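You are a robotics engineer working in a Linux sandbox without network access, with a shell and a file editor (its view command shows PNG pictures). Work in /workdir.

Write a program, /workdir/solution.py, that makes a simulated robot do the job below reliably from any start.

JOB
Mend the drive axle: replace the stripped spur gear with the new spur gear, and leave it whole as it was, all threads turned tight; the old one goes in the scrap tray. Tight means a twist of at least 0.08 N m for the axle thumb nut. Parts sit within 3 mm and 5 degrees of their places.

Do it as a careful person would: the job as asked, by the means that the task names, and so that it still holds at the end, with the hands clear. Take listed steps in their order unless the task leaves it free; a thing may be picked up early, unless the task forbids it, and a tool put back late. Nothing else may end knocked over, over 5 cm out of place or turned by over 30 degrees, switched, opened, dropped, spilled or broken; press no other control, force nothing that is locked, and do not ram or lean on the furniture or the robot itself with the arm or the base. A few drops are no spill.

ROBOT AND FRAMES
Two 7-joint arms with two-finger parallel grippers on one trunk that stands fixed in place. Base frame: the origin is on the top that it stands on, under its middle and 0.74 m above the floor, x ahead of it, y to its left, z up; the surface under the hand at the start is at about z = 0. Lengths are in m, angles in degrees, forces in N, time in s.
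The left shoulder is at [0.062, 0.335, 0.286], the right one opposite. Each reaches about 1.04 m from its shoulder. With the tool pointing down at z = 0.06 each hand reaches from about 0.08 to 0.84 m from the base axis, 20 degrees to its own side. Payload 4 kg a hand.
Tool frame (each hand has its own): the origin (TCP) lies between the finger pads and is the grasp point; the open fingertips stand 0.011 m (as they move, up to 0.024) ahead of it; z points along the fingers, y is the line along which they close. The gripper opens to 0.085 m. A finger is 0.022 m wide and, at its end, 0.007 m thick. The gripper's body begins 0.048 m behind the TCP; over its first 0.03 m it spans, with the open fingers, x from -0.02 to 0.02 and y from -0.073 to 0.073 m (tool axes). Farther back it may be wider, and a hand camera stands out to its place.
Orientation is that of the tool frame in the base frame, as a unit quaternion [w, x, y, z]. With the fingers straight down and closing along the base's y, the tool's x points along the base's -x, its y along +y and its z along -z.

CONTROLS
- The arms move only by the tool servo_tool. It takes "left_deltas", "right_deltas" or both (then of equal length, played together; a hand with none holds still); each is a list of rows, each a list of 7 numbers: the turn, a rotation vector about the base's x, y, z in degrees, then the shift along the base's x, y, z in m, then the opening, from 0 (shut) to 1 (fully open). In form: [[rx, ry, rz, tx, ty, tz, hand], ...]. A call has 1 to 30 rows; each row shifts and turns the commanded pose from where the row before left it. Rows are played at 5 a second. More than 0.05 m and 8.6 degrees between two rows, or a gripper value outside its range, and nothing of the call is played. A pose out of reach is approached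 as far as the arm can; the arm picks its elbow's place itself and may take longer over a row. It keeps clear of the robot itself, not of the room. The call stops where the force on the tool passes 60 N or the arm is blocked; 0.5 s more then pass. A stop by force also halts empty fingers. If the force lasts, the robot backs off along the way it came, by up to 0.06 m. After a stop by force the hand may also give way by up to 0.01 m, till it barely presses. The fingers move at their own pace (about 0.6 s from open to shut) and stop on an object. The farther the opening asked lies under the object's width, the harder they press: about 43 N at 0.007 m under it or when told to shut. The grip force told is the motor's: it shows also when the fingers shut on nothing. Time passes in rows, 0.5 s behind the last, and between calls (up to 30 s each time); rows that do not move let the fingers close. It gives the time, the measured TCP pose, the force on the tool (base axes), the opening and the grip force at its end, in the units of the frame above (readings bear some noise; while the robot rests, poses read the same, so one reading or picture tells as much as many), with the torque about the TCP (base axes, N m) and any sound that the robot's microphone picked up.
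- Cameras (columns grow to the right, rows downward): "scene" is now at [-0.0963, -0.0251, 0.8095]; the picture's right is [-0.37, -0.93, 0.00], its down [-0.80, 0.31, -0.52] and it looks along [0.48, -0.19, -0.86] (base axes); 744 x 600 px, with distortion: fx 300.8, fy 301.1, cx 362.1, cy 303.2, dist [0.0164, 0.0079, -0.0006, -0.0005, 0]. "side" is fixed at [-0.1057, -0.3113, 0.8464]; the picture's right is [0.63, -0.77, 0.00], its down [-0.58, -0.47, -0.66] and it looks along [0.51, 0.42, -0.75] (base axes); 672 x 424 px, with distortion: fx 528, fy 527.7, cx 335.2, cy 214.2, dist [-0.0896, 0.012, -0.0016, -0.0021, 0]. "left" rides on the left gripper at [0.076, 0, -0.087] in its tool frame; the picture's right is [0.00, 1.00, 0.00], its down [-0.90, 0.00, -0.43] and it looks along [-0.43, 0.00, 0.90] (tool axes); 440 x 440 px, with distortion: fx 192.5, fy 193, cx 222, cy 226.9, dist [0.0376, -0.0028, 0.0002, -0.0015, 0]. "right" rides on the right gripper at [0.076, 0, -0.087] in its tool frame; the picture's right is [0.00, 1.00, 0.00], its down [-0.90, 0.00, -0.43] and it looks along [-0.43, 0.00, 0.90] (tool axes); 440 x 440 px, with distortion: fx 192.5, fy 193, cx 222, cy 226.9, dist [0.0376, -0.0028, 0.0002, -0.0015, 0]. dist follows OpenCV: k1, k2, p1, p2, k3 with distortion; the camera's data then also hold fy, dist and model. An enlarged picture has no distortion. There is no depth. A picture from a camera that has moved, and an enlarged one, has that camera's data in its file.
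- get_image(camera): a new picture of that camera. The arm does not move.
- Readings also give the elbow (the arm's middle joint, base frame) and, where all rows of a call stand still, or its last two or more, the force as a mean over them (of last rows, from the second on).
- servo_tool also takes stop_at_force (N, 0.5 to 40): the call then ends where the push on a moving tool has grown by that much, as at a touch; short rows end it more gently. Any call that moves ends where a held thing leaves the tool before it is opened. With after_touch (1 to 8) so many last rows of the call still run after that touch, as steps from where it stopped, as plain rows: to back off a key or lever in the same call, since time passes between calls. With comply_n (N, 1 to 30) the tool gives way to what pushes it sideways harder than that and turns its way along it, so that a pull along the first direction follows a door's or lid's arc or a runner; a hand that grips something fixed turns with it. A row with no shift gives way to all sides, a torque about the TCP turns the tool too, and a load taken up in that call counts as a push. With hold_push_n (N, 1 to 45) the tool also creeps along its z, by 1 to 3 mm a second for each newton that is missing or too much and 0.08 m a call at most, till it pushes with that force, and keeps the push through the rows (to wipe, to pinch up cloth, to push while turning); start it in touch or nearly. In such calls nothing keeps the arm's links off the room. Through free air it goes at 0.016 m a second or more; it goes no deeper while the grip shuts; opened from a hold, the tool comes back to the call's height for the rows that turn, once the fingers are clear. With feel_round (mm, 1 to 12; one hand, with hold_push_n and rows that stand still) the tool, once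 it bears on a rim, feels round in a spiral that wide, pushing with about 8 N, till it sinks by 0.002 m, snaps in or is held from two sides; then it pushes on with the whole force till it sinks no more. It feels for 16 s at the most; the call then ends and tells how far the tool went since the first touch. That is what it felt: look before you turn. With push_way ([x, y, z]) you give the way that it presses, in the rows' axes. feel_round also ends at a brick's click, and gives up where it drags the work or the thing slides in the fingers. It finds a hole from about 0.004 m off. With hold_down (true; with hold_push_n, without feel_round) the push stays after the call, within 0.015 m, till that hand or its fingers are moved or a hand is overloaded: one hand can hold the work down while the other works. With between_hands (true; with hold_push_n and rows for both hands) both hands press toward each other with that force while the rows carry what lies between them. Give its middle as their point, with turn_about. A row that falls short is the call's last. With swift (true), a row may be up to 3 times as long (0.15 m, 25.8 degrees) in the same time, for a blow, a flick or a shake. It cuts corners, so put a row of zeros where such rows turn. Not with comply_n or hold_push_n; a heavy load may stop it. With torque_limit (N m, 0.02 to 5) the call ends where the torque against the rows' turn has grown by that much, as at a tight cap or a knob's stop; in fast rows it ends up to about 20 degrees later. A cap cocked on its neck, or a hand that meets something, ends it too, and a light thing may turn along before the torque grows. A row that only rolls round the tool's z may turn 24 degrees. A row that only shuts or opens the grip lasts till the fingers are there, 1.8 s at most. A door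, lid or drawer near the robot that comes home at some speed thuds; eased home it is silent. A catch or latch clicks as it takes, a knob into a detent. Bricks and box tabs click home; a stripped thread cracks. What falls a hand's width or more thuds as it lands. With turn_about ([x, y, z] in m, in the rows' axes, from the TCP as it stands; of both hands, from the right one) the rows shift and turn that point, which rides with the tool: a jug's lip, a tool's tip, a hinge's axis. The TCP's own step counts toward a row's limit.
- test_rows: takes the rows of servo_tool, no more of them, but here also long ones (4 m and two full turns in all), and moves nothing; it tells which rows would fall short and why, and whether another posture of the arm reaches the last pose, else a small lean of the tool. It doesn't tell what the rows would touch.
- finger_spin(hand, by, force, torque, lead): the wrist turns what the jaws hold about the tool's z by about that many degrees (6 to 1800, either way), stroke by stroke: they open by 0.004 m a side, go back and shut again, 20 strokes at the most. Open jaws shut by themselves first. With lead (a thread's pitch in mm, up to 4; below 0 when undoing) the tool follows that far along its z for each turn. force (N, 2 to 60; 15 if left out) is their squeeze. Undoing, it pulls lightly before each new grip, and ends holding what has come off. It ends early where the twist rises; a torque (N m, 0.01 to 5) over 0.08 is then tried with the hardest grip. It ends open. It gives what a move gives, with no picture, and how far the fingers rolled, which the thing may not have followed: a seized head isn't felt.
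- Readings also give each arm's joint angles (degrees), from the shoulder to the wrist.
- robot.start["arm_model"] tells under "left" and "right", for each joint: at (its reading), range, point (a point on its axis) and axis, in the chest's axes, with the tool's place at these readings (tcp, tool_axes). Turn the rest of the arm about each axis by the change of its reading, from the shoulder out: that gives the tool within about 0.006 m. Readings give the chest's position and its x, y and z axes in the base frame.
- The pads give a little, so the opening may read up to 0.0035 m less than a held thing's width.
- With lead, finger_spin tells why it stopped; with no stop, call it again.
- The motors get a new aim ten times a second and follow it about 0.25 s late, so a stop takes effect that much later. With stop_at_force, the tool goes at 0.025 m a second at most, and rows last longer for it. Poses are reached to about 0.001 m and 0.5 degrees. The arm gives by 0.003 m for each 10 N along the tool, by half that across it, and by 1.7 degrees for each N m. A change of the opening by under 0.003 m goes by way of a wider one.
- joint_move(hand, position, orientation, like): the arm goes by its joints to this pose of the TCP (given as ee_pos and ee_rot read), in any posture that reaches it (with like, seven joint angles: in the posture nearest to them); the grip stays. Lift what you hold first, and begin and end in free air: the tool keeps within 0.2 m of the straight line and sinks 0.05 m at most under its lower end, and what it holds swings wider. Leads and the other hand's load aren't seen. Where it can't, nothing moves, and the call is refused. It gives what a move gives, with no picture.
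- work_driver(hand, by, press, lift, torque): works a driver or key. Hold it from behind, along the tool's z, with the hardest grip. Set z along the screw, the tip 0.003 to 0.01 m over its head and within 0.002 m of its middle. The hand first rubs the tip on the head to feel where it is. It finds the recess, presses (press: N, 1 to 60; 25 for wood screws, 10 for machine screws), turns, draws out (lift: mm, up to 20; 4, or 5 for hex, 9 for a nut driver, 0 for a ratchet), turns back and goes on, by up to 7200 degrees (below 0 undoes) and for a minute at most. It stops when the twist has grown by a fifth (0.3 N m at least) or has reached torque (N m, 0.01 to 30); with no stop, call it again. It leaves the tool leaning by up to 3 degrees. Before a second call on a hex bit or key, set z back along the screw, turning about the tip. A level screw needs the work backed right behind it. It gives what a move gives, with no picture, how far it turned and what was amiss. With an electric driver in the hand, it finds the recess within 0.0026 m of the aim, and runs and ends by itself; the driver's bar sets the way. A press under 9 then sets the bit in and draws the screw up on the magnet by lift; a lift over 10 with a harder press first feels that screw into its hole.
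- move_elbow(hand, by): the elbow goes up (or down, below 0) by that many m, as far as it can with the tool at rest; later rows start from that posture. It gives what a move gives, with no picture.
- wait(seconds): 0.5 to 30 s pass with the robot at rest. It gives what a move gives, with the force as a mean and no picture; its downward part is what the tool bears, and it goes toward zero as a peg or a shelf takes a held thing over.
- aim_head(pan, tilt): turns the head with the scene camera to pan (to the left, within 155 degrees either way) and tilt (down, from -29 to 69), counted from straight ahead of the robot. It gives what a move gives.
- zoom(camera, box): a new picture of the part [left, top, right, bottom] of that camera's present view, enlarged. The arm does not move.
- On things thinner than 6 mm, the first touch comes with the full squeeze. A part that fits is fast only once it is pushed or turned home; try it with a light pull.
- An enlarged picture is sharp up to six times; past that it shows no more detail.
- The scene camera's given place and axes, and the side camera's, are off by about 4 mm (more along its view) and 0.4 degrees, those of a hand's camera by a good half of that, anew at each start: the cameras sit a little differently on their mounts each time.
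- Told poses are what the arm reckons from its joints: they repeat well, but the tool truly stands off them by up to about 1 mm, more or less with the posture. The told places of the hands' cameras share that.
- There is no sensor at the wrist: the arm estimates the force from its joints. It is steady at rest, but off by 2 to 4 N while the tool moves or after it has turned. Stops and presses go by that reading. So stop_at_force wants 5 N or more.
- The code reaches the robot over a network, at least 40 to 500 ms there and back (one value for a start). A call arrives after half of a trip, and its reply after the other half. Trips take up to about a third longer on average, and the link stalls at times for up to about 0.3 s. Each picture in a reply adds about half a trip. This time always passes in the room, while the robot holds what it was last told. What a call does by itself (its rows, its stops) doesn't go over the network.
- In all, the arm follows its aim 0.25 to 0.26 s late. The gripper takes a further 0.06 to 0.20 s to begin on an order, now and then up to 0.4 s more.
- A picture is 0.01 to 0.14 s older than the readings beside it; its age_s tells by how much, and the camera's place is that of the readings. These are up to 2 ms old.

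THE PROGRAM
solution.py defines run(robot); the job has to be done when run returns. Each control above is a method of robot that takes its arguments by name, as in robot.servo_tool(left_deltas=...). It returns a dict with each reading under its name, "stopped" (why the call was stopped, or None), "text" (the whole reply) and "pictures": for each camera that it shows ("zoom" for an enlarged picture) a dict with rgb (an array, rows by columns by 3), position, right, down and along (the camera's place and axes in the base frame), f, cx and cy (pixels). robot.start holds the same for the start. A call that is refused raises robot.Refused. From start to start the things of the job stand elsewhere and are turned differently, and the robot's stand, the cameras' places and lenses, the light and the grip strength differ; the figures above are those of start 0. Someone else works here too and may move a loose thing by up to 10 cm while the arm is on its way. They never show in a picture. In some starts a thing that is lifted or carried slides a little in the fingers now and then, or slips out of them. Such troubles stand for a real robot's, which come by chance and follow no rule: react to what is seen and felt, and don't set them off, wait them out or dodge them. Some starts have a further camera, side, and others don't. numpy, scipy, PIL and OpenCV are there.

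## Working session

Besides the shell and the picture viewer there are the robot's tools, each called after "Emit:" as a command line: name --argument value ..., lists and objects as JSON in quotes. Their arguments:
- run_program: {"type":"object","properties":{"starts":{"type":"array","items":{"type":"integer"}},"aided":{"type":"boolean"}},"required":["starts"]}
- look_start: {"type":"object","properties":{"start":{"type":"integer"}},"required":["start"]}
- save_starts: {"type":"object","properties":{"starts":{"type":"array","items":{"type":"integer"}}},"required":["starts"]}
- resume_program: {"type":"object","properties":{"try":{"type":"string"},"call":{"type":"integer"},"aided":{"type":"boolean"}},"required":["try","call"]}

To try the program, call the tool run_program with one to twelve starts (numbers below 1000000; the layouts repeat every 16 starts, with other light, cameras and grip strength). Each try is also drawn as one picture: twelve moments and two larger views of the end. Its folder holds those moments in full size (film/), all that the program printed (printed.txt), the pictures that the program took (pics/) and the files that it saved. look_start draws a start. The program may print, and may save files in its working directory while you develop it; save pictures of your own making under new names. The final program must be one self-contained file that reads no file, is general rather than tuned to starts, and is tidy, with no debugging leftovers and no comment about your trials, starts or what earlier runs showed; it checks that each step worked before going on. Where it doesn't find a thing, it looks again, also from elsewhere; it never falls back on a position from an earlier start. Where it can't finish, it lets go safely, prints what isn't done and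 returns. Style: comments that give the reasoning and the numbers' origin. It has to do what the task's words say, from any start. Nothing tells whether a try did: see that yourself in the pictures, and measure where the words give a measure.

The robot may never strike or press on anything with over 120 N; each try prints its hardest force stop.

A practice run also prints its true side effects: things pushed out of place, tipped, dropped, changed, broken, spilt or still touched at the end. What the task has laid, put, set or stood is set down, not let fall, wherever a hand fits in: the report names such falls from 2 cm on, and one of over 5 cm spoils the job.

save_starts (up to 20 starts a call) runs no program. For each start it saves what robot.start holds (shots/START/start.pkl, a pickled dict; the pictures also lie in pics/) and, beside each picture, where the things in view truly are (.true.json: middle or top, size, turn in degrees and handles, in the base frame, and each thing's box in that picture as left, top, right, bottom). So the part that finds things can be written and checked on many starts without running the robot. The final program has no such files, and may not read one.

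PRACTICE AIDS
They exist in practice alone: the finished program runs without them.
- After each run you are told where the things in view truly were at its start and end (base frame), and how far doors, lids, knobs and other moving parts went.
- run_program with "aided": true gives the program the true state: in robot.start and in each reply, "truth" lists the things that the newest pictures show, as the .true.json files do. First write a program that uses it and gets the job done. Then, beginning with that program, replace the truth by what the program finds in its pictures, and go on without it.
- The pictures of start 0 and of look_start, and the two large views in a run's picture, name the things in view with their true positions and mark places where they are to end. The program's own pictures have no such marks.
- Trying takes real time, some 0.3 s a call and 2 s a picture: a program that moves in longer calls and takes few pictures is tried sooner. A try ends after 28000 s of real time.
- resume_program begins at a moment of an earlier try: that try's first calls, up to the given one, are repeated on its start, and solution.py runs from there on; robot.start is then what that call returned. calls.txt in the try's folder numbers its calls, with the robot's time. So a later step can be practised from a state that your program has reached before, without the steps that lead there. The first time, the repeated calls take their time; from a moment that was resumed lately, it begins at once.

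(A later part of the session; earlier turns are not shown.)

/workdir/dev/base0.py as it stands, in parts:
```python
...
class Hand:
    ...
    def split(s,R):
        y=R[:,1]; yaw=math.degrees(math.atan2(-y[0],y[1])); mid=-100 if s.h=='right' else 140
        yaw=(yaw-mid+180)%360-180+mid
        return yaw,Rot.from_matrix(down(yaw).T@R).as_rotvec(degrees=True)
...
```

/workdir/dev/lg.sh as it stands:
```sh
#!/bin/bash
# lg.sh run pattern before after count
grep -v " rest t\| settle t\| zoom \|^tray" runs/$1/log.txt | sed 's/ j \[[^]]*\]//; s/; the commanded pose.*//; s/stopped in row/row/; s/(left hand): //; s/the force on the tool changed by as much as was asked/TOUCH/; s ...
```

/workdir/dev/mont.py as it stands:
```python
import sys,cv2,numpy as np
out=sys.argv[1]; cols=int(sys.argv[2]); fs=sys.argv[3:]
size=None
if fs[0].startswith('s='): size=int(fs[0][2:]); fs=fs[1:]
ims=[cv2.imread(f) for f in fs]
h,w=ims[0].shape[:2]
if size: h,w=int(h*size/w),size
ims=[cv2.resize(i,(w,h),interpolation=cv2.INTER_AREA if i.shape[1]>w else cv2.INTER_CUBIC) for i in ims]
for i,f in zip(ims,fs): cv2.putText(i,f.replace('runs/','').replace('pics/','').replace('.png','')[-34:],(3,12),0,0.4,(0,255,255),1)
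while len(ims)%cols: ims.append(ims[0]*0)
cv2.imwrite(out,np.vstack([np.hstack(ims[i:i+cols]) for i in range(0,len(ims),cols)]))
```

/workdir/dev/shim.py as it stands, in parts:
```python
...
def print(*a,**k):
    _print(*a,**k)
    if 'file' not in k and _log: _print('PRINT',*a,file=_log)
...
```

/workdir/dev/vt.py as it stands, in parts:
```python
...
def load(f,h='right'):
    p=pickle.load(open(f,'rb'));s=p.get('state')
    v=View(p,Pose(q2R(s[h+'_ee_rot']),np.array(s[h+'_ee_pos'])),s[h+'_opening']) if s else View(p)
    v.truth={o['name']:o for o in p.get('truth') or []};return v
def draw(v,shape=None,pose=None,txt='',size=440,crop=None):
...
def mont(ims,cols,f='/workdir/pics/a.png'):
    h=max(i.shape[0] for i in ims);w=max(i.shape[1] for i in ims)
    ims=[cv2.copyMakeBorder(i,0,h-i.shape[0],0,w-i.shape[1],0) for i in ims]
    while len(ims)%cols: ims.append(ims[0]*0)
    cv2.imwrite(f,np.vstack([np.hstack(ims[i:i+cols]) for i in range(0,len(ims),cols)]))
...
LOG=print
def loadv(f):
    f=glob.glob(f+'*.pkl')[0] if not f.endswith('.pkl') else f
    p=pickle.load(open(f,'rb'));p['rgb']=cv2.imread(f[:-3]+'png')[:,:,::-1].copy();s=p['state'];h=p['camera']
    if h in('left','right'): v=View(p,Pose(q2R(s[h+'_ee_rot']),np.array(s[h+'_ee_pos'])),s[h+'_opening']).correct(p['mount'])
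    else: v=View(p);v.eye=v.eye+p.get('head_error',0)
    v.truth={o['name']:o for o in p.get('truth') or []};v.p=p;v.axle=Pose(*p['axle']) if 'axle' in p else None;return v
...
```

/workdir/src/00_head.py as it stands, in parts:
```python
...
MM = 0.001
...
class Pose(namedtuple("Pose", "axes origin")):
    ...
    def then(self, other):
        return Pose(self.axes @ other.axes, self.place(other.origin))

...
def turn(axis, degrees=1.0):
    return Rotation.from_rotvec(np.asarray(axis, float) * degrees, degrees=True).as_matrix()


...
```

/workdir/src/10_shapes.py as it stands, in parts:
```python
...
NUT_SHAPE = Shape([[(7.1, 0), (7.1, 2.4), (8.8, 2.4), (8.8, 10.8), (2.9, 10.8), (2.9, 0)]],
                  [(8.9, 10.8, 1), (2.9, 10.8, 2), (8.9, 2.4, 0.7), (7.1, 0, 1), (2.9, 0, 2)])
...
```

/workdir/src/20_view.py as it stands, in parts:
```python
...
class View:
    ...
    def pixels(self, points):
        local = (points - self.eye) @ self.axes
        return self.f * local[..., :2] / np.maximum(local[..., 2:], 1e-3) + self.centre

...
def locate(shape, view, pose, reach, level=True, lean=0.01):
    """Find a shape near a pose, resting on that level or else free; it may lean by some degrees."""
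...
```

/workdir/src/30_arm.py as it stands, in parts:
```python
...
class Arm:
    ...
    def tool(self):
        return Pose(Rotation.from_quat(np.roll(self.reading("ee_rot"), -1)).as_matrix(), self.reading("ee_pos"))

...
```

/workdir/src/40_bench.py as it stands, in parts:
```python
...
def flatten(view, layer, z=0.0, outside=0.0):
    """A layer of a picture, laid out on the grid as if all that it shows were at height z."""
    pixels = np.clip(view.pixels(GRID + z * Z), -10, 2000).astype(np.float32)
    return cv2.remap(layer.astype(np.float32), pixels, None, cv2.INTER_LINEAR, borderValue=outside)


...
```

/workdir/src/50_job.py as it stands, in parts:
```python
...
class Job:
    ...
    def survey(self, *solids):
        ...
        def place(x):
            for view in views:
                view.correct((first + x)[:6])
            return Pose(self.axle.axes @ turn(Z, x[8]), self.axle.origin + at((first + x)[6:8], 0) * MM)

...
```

```bash
cd /workdir; W=200 dev/lg.sh 015_start3 "held thing left" 8 200 | grep -v " test \| move t.*| *$" | head -130
```

```text
===== take off the drive hub
 TRUE foam wheel [0.225, -0.156, 0.017] -105.0 0
on_axle drive hub 0.68 [ 0.54 0.38 -0.71] -0.69
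 #132 move t 380.4 [327. -69. 124.5] F [0.8, 0.4, 1.5] o 0.0075 g 0.2 | row 9 the held thing left the tool
PRINT Trying again: the arm did not get there (row 9 the held thing left the tool
 TRUE drive hub [0.327, -0.07, 0.07] -81.0 0
on_axle drive hub 0.71 [-0.38 -0.19 -0.79] -0.63
 TRUE drive hub [0.328, -0.07, 0.145] -82.0 2
 TRUE stripped spur gear [0.327, -0.07, 0.055] -89.0 0
hold drive hub 0.64 [-0.8 0.06 29.14] was [ 0.03 -0.28 29.23] axis [ 0.33 -1.7 ] False
choose 3.7 [(0, 0, 0.0)] 1
 #155 move t 412.2 [242.3 16.8 28.7] F [0.6, 0.0, 1.0] o 0.0177 g 37.2 | row 20 TOUCH
===== lay the stripped gear in the scrap tray
 TRUE drive hub [0.243, 0.017, 0.01] -86.0 0
on_axle stripped gear 0.8 [-0.21 -0.14 -0.56] -0.55
choose 0.0 [(30, 24, 0.0), (-46, 24, 0.0)] 13
 TRUE stripped spur gear [0.327, -0.069, 0.14] -89.0 1
hold stripped gear 0.72 [-3.1 0.32 22.34] was [-2.46 -0.17 22.72] axis [24.22 1.49] False
choose 0.0 [(46, 24, 0.0)] 6
 TRUE stripped spur gear [0.351, 0.096, 0.163] -57.0 1
 #184 move t 451.1 [339.3 94.9 28. ] F [-0.3, 0.1, 0.8] o 0.048 g 36.2 | row 22 TOUCH
 TRUE stripped spur gear [0.346, 0.097, 0.009] -56.0 0
 TRUE scrap tray [0.347, 0.096, 0.013] -87.0 0
scrapped 0.85 [1.34 1.86 4. ]
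===== put on the new gear
choose 0.0 [(15, 0, 1.2)] 1
pick new gear [(0.88, 0, 128), (0.4, 18, 99), (0.29, 18, -109), (0.37, 21, -161)]
choose 4.1 [(90, -12, 6.7)] 6
pick new gear [(0.91, 0, -169)]
 TRUE new spur gear [0.35, -0.269, 0.021] 35.0 1
hold new gear 0.9 [ 3.5 0.26 24.76] was [ 5.06 0.04 24.28] axis [-11.93 -0.9 ] False
 TRUE new spur gear [0.35, -0.269, 0.02] 35.0 1
choose 5.6 [(0, -12, 0.0)] 1
 #218 move t 498.4 [142.3 -97.4 24.8] F [0.5, 1.0, 1.8] o 0.048 g 38.4 | row 21 TOUCH
 TRUE new spur gear [0.142, -0.097, 0.005] -70.0 0
choose 0.0 [(0, 0, 0.0)] 1
pick new gear [(0.87, 0, 95), (0.39, 18, 87), (0.32, 17, -75), (0.3, 21, -16)]
choose 0.0 [(0, 0, 0.0)] 1
pick new gear [(0.87, 0, 86)]
 TRUE new spur gear [0.328, -0.07, 0.16] -45.0 1
hold new gear 0.78 [-0.66 0.29 23.48] was [ 0.44 0. 23.4 ] axis [0.17 0.96] False
 TRUE new spur gear [0.328, -0.07, 0.139] -45.0 1
hold new gear 0.79 [-0.66 0.3 23.47] was [-0.66 0.29 23.48] axis [0.08 1.08] False
 TRUE new spur gear [0.327, -0.07, 0.061] -45.0 1
hold new gear 0.7 [-0.45 0.34 23.17] was [-0.66 0.3 23.47] axis [0.11 1.11] False
slide_on new gear 6.4 [-0.71 -0.1 ]
 TRUE new spur gear [0.327, -0.07, 0.055] -40.0 0
on_axle new gear 0.83 [-0.09 0.35 -0.06] 0.85
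===== put on the drive hub
choose 0.0 [(-15, 0, 2.2)] 1
pick drive hub [(0.79, 0, -71), (0.39, 118, 104), (0.4, 118, 120), (0.4, 118, 93), (0.34, 180, -87)]
choose 0.0 [(0, 0, 2.2)] 1
pick drive hub [(0.78, 0, -59)]
 TRUE drive hub [0.327, -0.07, 0.158] -83.0 1
hold drive hub 0.67 [-1.81 0.3 29.99] was [-0.53 0.05 29.2 ] axis [-0.1 0.49] False
 TRUE drive hub [0.328, -0.07, 0.144] -83.0 1
hold drive hub 0.67 [-1.71 0.32 29.89] was [-1.81 0.3 29.99] axis [0.05 0.52] False
 #286 move t 587.2 [327.7 -70.6 89.3] F [-0.1, 2.3, 0.9] o 0.0177 g 41.2 | row 10 TOUCH
 TRUE drive hub [0.327, -0.07, 0.07] -83.0 1
hold drive hub 0.48 [-1.64 0.28 29.8 ] was [-1.71 0.32 29.89] axis [-0.03 0.4 ] False
slide_on drive hub -0.5 [-0.73 0.16]
 TRUE drive hub [0.327, -0.07, 0.07] -82.0 0
on_axle drive hub 0.74 [ 0.32 0.2 -0.48] -0.53
===== put on the foam wheel
choose 4.1 [(15, -12, 8.8)] 1
pick foam wheel [(0.97, 0, -51), (0.74, 180, 126), (0.22, 90, 41), (0.25, 90, 28), (0.3, 90, -149)]
choose 8.4 [(30, -24, 8.6)] 1
pick foam wheel [(0.92, 0, -47)]
 TRUE foam wheel [0.226, -0.156, 0.032] -105.0 0
hold foam wheel 0.76 [ 6.04 0.36 30.79] was [ 7.04 -0.04 30.47] axis [-23.14 0.12] False
choose 4.5 [(-15, -24, 0.0)] 1
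 #317 move t 628.2 [230.8 28.5 31.1] F [0.3, 0.0, 0.5] o 0.0519 g 36.4 | row 21 TOUCH
 TRUE foam wheel [0.229, 0.035, 0.017] -139.0 0
choose 0.0 [(0, 0, 0.0)] 1
pick foam wheel [(0.97, 0, -57), (0.75, 180, 125), (0.21, 90, -165), (0.28, 90, 46), (0.24, 90, 16)]
choose 0.0 [(0, 0, 0.0)] 1
pick foam wheel [(0.96, 0, -57)]
 TRUE foam wheel [0.328, -0.07, 0.166] -146.0 0
hold foam wheel 0.83 [-0.58 0.31 28.03] was [-0.5 0.12 28.29] axis [ 0.63 -0.1 ] False
 TRUE foam wheel [0.327, -0.07, 0.151] -150.0 0
hold foam wheel 0.84 [-0.6 0.31 28.04] was [-0.58 0.31 28.03] axis [ 0.62 -0.1 ] False
 #347 move t 672.6 [327.1 -70.2 100.1] F [-0.6, -0.4, 1.8] o 0.0516 g 36.9 | row 5 TOUCH
 TRUE foam wheel [0.327, -0.07, 0.089] -150.0 0
hold foam wheel 0.8 [-0.61 0.32 28.04] was [-0.6 0.31 28.04] axis [ 0.61 -0.06] False
slide_on foam wheel 0.1 [-0.8 -0.03]
on_axle foam wheel 0.97 [0.16 0.1 0.05] 0.02
===== put on the thrust cone
choose 4.1 [(30, 12, 0.0)] 1
pick thrust cone [(0.93, 0, -22), (0.56, 180, -37), (0.38, 90, 2), (0.42, 90, 13), (0.33, 90, -108)]
choose 4.1 [(0, -12, 0.0)] 1
pick thrust cone [(0.84, 0, -38)]
 TRUE thrust cone [0.301, -0.189, 0.022] -98.0 0
hold thrust cone 0.61 [ 9.42 0.29 29.25] was [10.6 -1.06 28.73] axis [-11.77 -0.07] False
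choose 3.7 [(0, -12, 0.0)] 1
 #382 move t 718.1 [ 210.9 -108.4 30.3] F [-0.8, 0.9, 0.0] o 0.0156 g 38.2 | row 21 TOUCH
 TRUE thrust cone [0.212, -0.112, 0.007] -103.0 0
choose 0.0 [(0, 0, 0.0)] 1
pick thrust cone [(0.92, 0, -89), (0.56, 180, 105), (0.43, 90, 0), (0.37, 90, 12), (0.46, 90, -168)]
choose 0.0 [(0, 0, 0.0)] 1
pick thrust cone [(0.8, 0, -82)]
 TRUE thrust cone [0.328, -0.069, 0.157] -88.0 0
```

```bash
cd /workdir; W=230 dev/lg.sh 015_start3 "put on the thumb nut" 0 200 | grep -v " test \| move t.*| *$" | head -70; cat > dev/t9.py <<'E'
exec(open('dev/vt.py').read())
import types
run=sys.argv[1];st=pickle.load(open(f'shots/{int(run.split("start")[1])%16}/start.pkl','rb'))
r=types.SimpleNamespace(start=st);j=Job(r);LOG=lambda *a:0;ims=[]
fs=sorted(glob.glob(f'runs/{run}/v*survey.pkl'));ax=loadv(fs[1]).axle
for f in fs:
    v=loadv(f);j.axle=ax;j.overview=lambda *a:v
    for a in j.arms: a.reply=v.p['state']
    j.survey();b=j.bench
    if int(f.split('/v')[1][:3]) in map(int,sys.argv[2:]) or f==fs[0]:
        im=flatten(v,v.rgb[:,:,::-1]).astype('uint8');m=im.copy();m[b.bare]=(0,160,0);m[b.unknown>0]=(0,0,255);m=cv2.addWeighted(im,.55,m,.45,0)
        ims.append(cv2.resize(m[20:400,130:510][::-1,::-1],(500,500)))
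print([f.split('/v')[1][:3] for f in fs]);mont(ims,3)
E
python dev/t9.py 015_start3 $(ls runs/015_start3/v*survey.pkl | sed 's/.*\/v\([0-9]*\)_.*/\1/' | sed -n '3p;9p;12p;13p;16p')
```

```text
===== put on the thumb nut
choose 0.0 [(-60, 0, 5.8)] 1
pick thumb nut [(0.77, 0, 128), (0.55, 180, -53), (0.41, 90, 136), (0.48, 90, -32), (0.4, 90, 148)]
choose 8.4 [(15, -24, 3.9)] 2
pick thumb nut [(0.66, 0, 119)]
 TRUE axle thumb nut [0.209, -0.046, 0.021] 51.0 0
hold thumb nut 0.76 [ 2.54 0.37 30.52] was [ 5.49 0.09 28.07] axis [-22.87 0.34] False
choose 5.0 [(0, -24, 0.0)] 1
 #446 move t 793.7 [ 219.5 -200.8 27.5] F [0.1, 1.6, 0.0] o 0.018 g 36.7 | row 22 TOUCH
 TRUE axle thumb nut [0.218, -0.195, 0.006] 31.0 0
choose 0.0 [(0, 0, 0.0)] 1
pick thumb nut [(0.76, 0, -133), (0.52, 180, 23), (0.45, 90, -174), (0.45, 90, 26), (0.49, 90, -173)]
choose 0.0 [(0, 0, 0.0)] 1
pick thumb nut [(0.76, 0, -153)]
 TRUE axle thumb nut [0.328, -0.07, 0.197] 34.0 3
hold thumb nut 0.2 [ 3.19 -9.78 29.47] was [-0.07 0.2 24.6 ] axis [ 0.02 -0.16] False
PRINT Trying again: the thumb nut sits askew in the fingers.
hold thumb nut 0.24 [-2.31 -7.18 32.6 ] was [-0.07 0.2 24.6 ] axis [ 6.8 -0.84] True
choose 3.6 [(0, 0, 0.0)] 1
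 #475 move t 828.1 [208.1 -47.6 22.6] F [1.0, 0.1, 1.2] o 0.0159 g 26.7 | row 21 TOUCH
 TRUE axle thumb nut [0.213, -0.045, 0.006] -158.0 180
choose 0.0 [(0, 0, 0.0)] 1
pick thumb nut [(0.68, 180, 37), (0.57, 0, 143), (0.47, 90, 27), (0.37, 90, -168), (0.46, 90, -174)]
choose 56.0 [(15, -40, 5.4)] 4
pick thumb nut [(0.57, 180, 50)]
 TRUE foam wheel [0.328, -0.07, 0.089] -151.0 0
 TRUE thrust cone [0.327, -0.07, 0.109] -89.0 0
 TRUE axle thumb nut [0.214, -0.044, 0.021] -159.0 180
hold thumb nut 0.46 [ 3.49 0.23 17.16] was [ 4.6 -0.32 16.64] axis [37.42 0.55] False
 TRUE axle thumb nut [0.213, -0.044, 0.021] -159.0 180
choose 5.2 [(-107, 50, 0.0), (76, 40, 0.0)] 6
 #508 move t 878.6 [ 201.6 -162.6 23.6] F [0.8, 0.3, 0.9] o 0.018 g 38.9 | row 22 TOUCH
 TRUE axle thumb nut [0.181, -0.156, 0.009] 89.0 90
choose 0.0 [(-30, 0, 0.0)] 1
pick thumb nut [(0.79, 90, 179), (0.6, 90, -4), (0.36, 90, -13), (0.39, 0, 113), (0.38, 180, -87)]
choose 16.0 [(-104, -40, 7.9)] 1
pick thumb nut [(0.7, 90, 178)]
 TRUE axle thumb nut [0.181, -0.155, 0.024] 89.0 90
hold thumb nut 0.75 [-5.24 0.25 25.54] was [-3.86 0.57 25.3 ] axis [43.36 0.14] False
 TRUE axle thumb nut [0.181, -0.156, 0.025] 89.0 90
choose 7.9 [(31, 50, 0.0)] 2
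 #539 take_posture t 933.2 [ 356.1 -225.4 228.3] F [-0.2, -1.3, 1.2] o 0.0171 g 37.6 | 
 #542 move t 944.7 [ 356.6 -225.7 23.9] F [-0.5, -0.3, -0.9] o 0.0171 g 37.8 | row 22 TOUCH
 TRUE axle thumb nut [0.371, -0.234, 0.006] -61.0 0
choose 0.0 [(0, 0, 0.0)] 1
 #550 take_posture t 957.3 [ 370.2 -234.7 228.6] F [2.1, -1.1, 0.2] o 0.0456 g 0.0 | 
pick thumb nut [(0.75, 0, 166), (0.53, 180, 38), (0.42, 90, -164), (0.37, 90, 44), (0.27, 90, 27)]
choose 0.0 [(0, 0, 0.0)] 1
pick thumb nut [(0.76, 0, 161)]
 TRUE axle thumb nut [0.327, -0.068, 0.159] -56.0 1
hold thumb nut 0.42 [-0.49 0.08 23.82] was [ 0.29 0.07 24.3 ] axis [-0.79 -1.33] False
 TRUE axle thumb nut [0.327, -0.07, 0.139] -56.0 1
hold thumb nut 0.43 [-1.52 0.17 25.33] was [-0.49 0.08 23.82] axis [-0.57 -0.44] False
 #573 move t 981.6 [327.3 -70. 145.2] F [-1.9, -0.9, 1.7] o 0.0171 g 38.9 | row 9 TOUCH
 TRUE axle thumb nut [0.327, -0.07, 0.127] -56.0 0
hold thumb nut 0.55 [-1.65 0.25 25.28] was [-1.52 0.17 25.33] axis [-1.72 0.71] False
slide_on thumb nut -1.1 [-1.38 0.96]
on_axle thumb nut 0.74 [-0.06 0.24 3.8 ] 4.21
on_axle thumb nut 0.75 [-0.04 0.18 3.9 ] 4.19
 #593 spin t 1062.7 [327.1 -69.8 144.6] F [-0.9, -0.2, -3.1] o 0.0264 g 0.0 | ['fingers rolled: 900.0', 'strokes: 6']
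 TRUE axle thumb nut [0.327, -0.07, 0.125] 124.0 0
on_axle thumb nut 0.64 [0.05 0.17 2.23] 2.43
 #608 spin t 1143.3 [326.9 -69.8 142.6] F [-0.5, -0.4, -1.3] o 0.0264 g 0.1 | ['fingers rolled: 900.0', 'strokes: 6']
 TRUE axle thumb nut [0.327, -0.07, 0.123] -56.0 0
on_axle thumb nut 0.72 [ 0.35 -0.13 0.75] 0.2
 #623 spin t 1192.8 [327.2 -69.9 141.3] F [1.2, -0.1, -1.4] o 0.0264 g 0.1 | the twist at the wrist rose to the torque asked for ['fingers rolled: 360.0', 'strokes: 4']
 TRUE axle thumb nut [0.327, -0.07, 0.122] -57.0 0
on_axle thumb nut 0.66 [-0.08 0.13 -0.58] -0.31
 #633 spin t 1216.6 [327.1 -69.7 141.6] F [-0.2, 0.8, -0.2] o 0.0264 g 0.1 | the twist at the wrist rose to the torque asked for ['fingers rolled: 2.0', 'strokes: 2']
 TRUE axle thumb nut [0.327, -0.07, 0.122] -56.0 0
['006', '065', '089', '109', '150', '162', '176', '191', '213', '221', '258', '294', '312', '320', '355', '377', '385', '419', '441', '449', '471', '478', '500', '511', '533', '545']
```

View /workdir/pics/a.png

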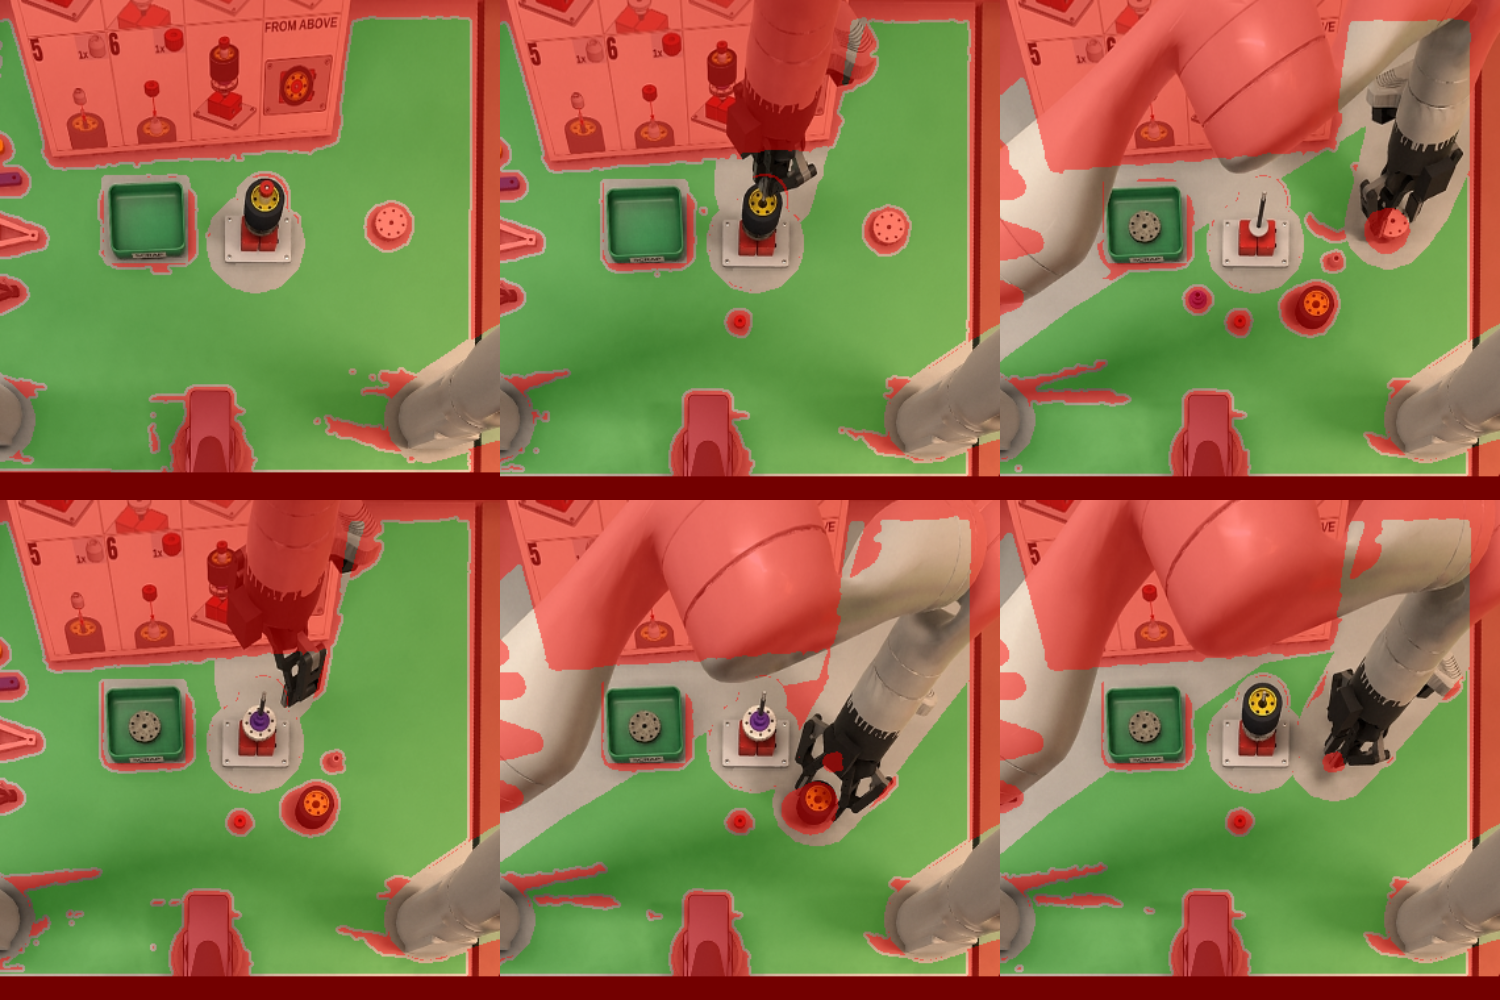

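```bash
cd /workdir; grep -B12 -A10 "hold thumb nut 0.2 " runs/015_start3/log.txt | sed 's/  */ /g' | cut -c1-170; python dev/mont.py pics/a.png 4 s=400 $(ls runs/015_start3/v*check_hold.png | tail -8)
```

```text
 #459 rest t 807.1 [ 218. -193.9 40.1] F [-0.3, 0.4, -0.7] o 0.0321 g 0.0 j [ 85 50 22 85 -22 49 17] | 
 #460 zoom left study
pick thumb nut [(0.76, 0, -153)]
 #461 move t 808.0 [ 218. -193.9 40. ] F [0.2, 0.6, -0.9] o 0.0321 g 0.0 j [ 85 50 22 85 -22 49 17] | 
 #462 settle t 809.1 [ 218.1 -195.1 40.2] F [0.7, 0.7, 0.2] o 0.0321 g 0.0 j [ 86 50 22 84 -22 50 17] | 
 #463 move t 811.3 [ 218.2 -194.9 24.8] F [-0.4, -0.7, 0.3] o 0.0315 g 0.1 j [ 85 51 21 85 -22 48 17] | 
 #464 rest t 812.7 [ 218.1 -194.8 24.6] F [-0.7, -0.3, 0.1] o 0.018 g 37.7 j [ 85 51 21 85 -22 48 17] | 
 #465 move t 813.6 [ 217.9 -194.8 40.4] F [-0.2, 0.0, -0.4] o 0.018 g 38.0 j [ 85 50 22 84 -21 50 16] | 
 #466 move t 815.4 [ 218. -194.8 178.2] F [-0.4, -0.1, -0.1] o 0.0159 g 26.4 j [ 87 40 25 76 -17 68 13] | 
 #467 move t 817.1 [327.7 -69.8 177.8] F [-0.4, -0.6, 1.1] o 0.0159 g 26.5 j [ 76 32 31 92 -18 61 16] | 
 #468 zoom left check_hold
 TRUE axle thumb nut [0.328, -0.07, 0.197] 34.0 3
hold thumb nut 0.2 [ 3.19 -9.78 29.47] was [-0.07 0.2 24.6 ] axis [ 0.02 -0.16] False
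PRINT Trying again: the thumb nut sits askew in the fingers.
 #469 rest t 818.3 [327.6 -70. 177.4] F [-0.6, 0.1, 0.7] o 0.0159 g 26.3 j [ 76 32 31 91 -18 61 16] | 
 #470 zoom left check_hold
hold thumb nut 0.24 [-2.31 -7.18 32.6 ] was [-0.07 0.2 24.6 ] axis [ 6.8 -0.84] True
 #471 zoom scene survey
tray 0.87 [350. 98. 0.]
choose 3.6 [(0, 0, 0.0)] 1
 #473 move t 821.7 [208.4 -48.1 177.8] F [-0.4, 0.2, 0.1] o 0.0159 g 26.2 j [ 89 23 28 106 -13 54 13] | 
 #474 move t 823.2 [208. -47.9 60.2] F [-1.2, 0.5, -0.3] o 0.0159 g 26.8 j [ 84 35 22 114 -22 35 21] | 
 #475 move t 828.1 [208.1 -47.6 22.6] F [1.0, 0.1, 1.2] o 0.0159 g 26.7 j [ 81 40 18 115 -24 29 23] | stopped in row 21 (left hand): the force on the tool changed by as m
```

View /workdir/pics/a.png

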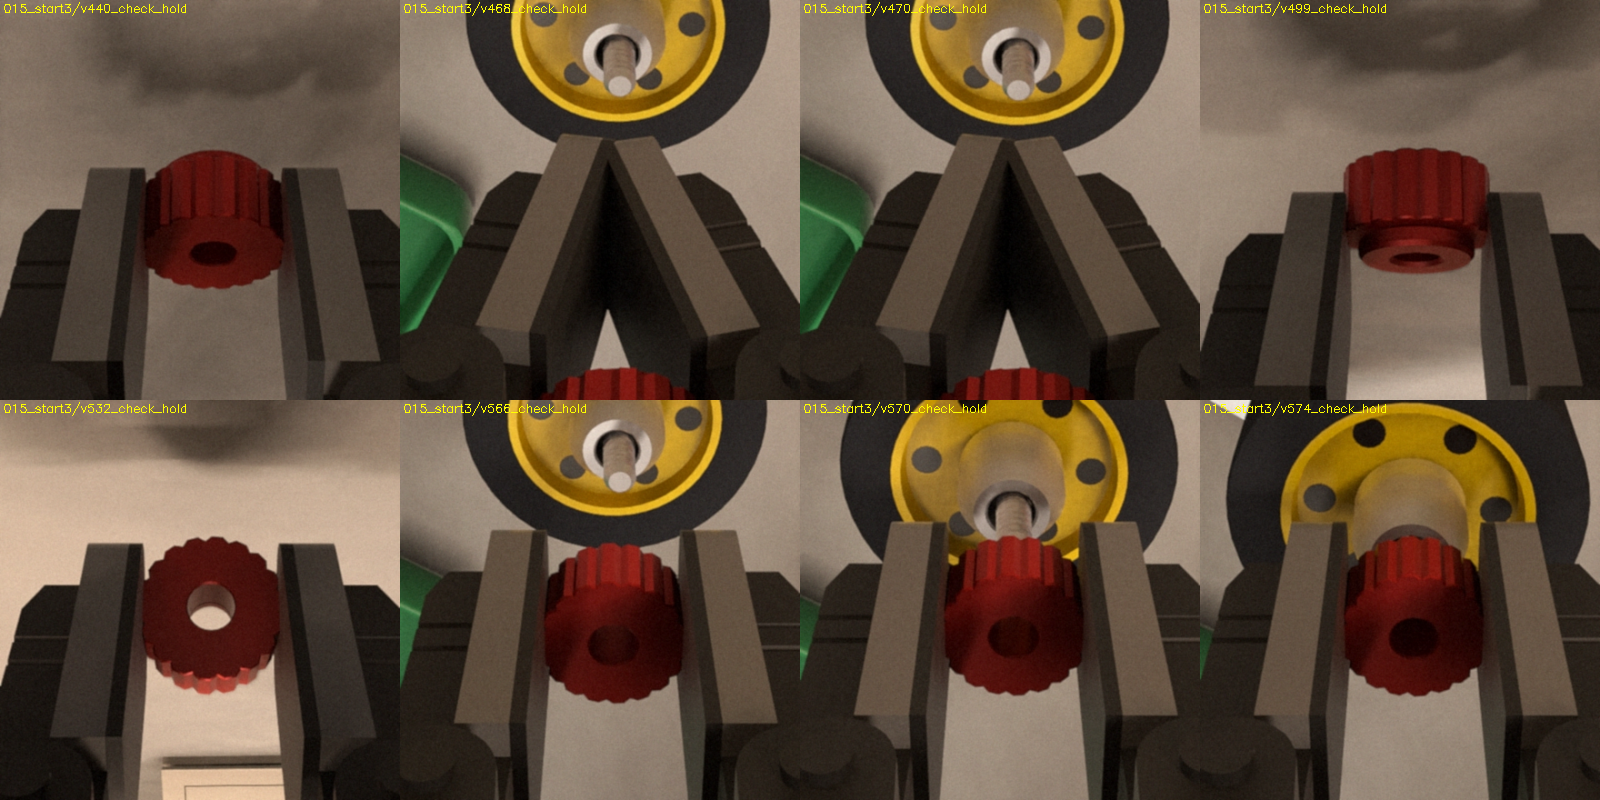

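```bash
cd /workdir; cat > dev/t10.py <<'E'
exec(open('dev/vt.py').read())
v=loadv('runs/015_start3/v532_')
pose=v.tool.then(Pose(turn(Y,180-50),np.array([-5.24,.25,25.54])*MM))
f=locate(NUT_SHAPE,v,pose,3*MM,False);print(f.match,v.grain)
th=np.radians(np.arange(0,360,.25));r=np.arange(10,2,-.025)
P=f.pose.place(np.stack([r[:,None]*np.cos(th),r[:,None]*np.sin(th),10.8+0*r[:,None]*th],-1)*MM)
im=cv2.remap((255*(v.rgb[:,:,::-1]/255.)**0.6).astype('uint8'),v.pixels(P).astype('float32'),None,cv2.INTER_CUBIC)
for k in(9,8,3): im[int((10-k)*40),::3]=(0,255,0)
ims=[]
for n,ax,o in[(570,180,[-1.5,.2,25.3]),(574,180,[-1.5,.2,25.3]),(499,40,[3.5,.2,17.2]),(440,180+24,[2.5,.3,30.5])]:
    v=loadv(f'runs/015_start3/v{n}_');f=locate(NUT_SHAPE,v,v.tool.then(Pose(turn(Y,ax),np.array(o)*MM)),3*MM,False);print(f.match,v.grain)
    ims.append(draw(v,NUT_SHAPE,f.pose,crop=100,size=360))
cv2.imwrite('pics/a.png',np.vstack([im,np.hstack(ims)]))
E
python dev/t10.py
```

```text
0.7611497046302406 0.051966363564133644
0.49763581310889776 0.0673792865127325
0.5758866238487937 0.07176467031240463
0.5038621711853526 0.04942856356501579
0.7579740781719014 0.049100277945399284
```

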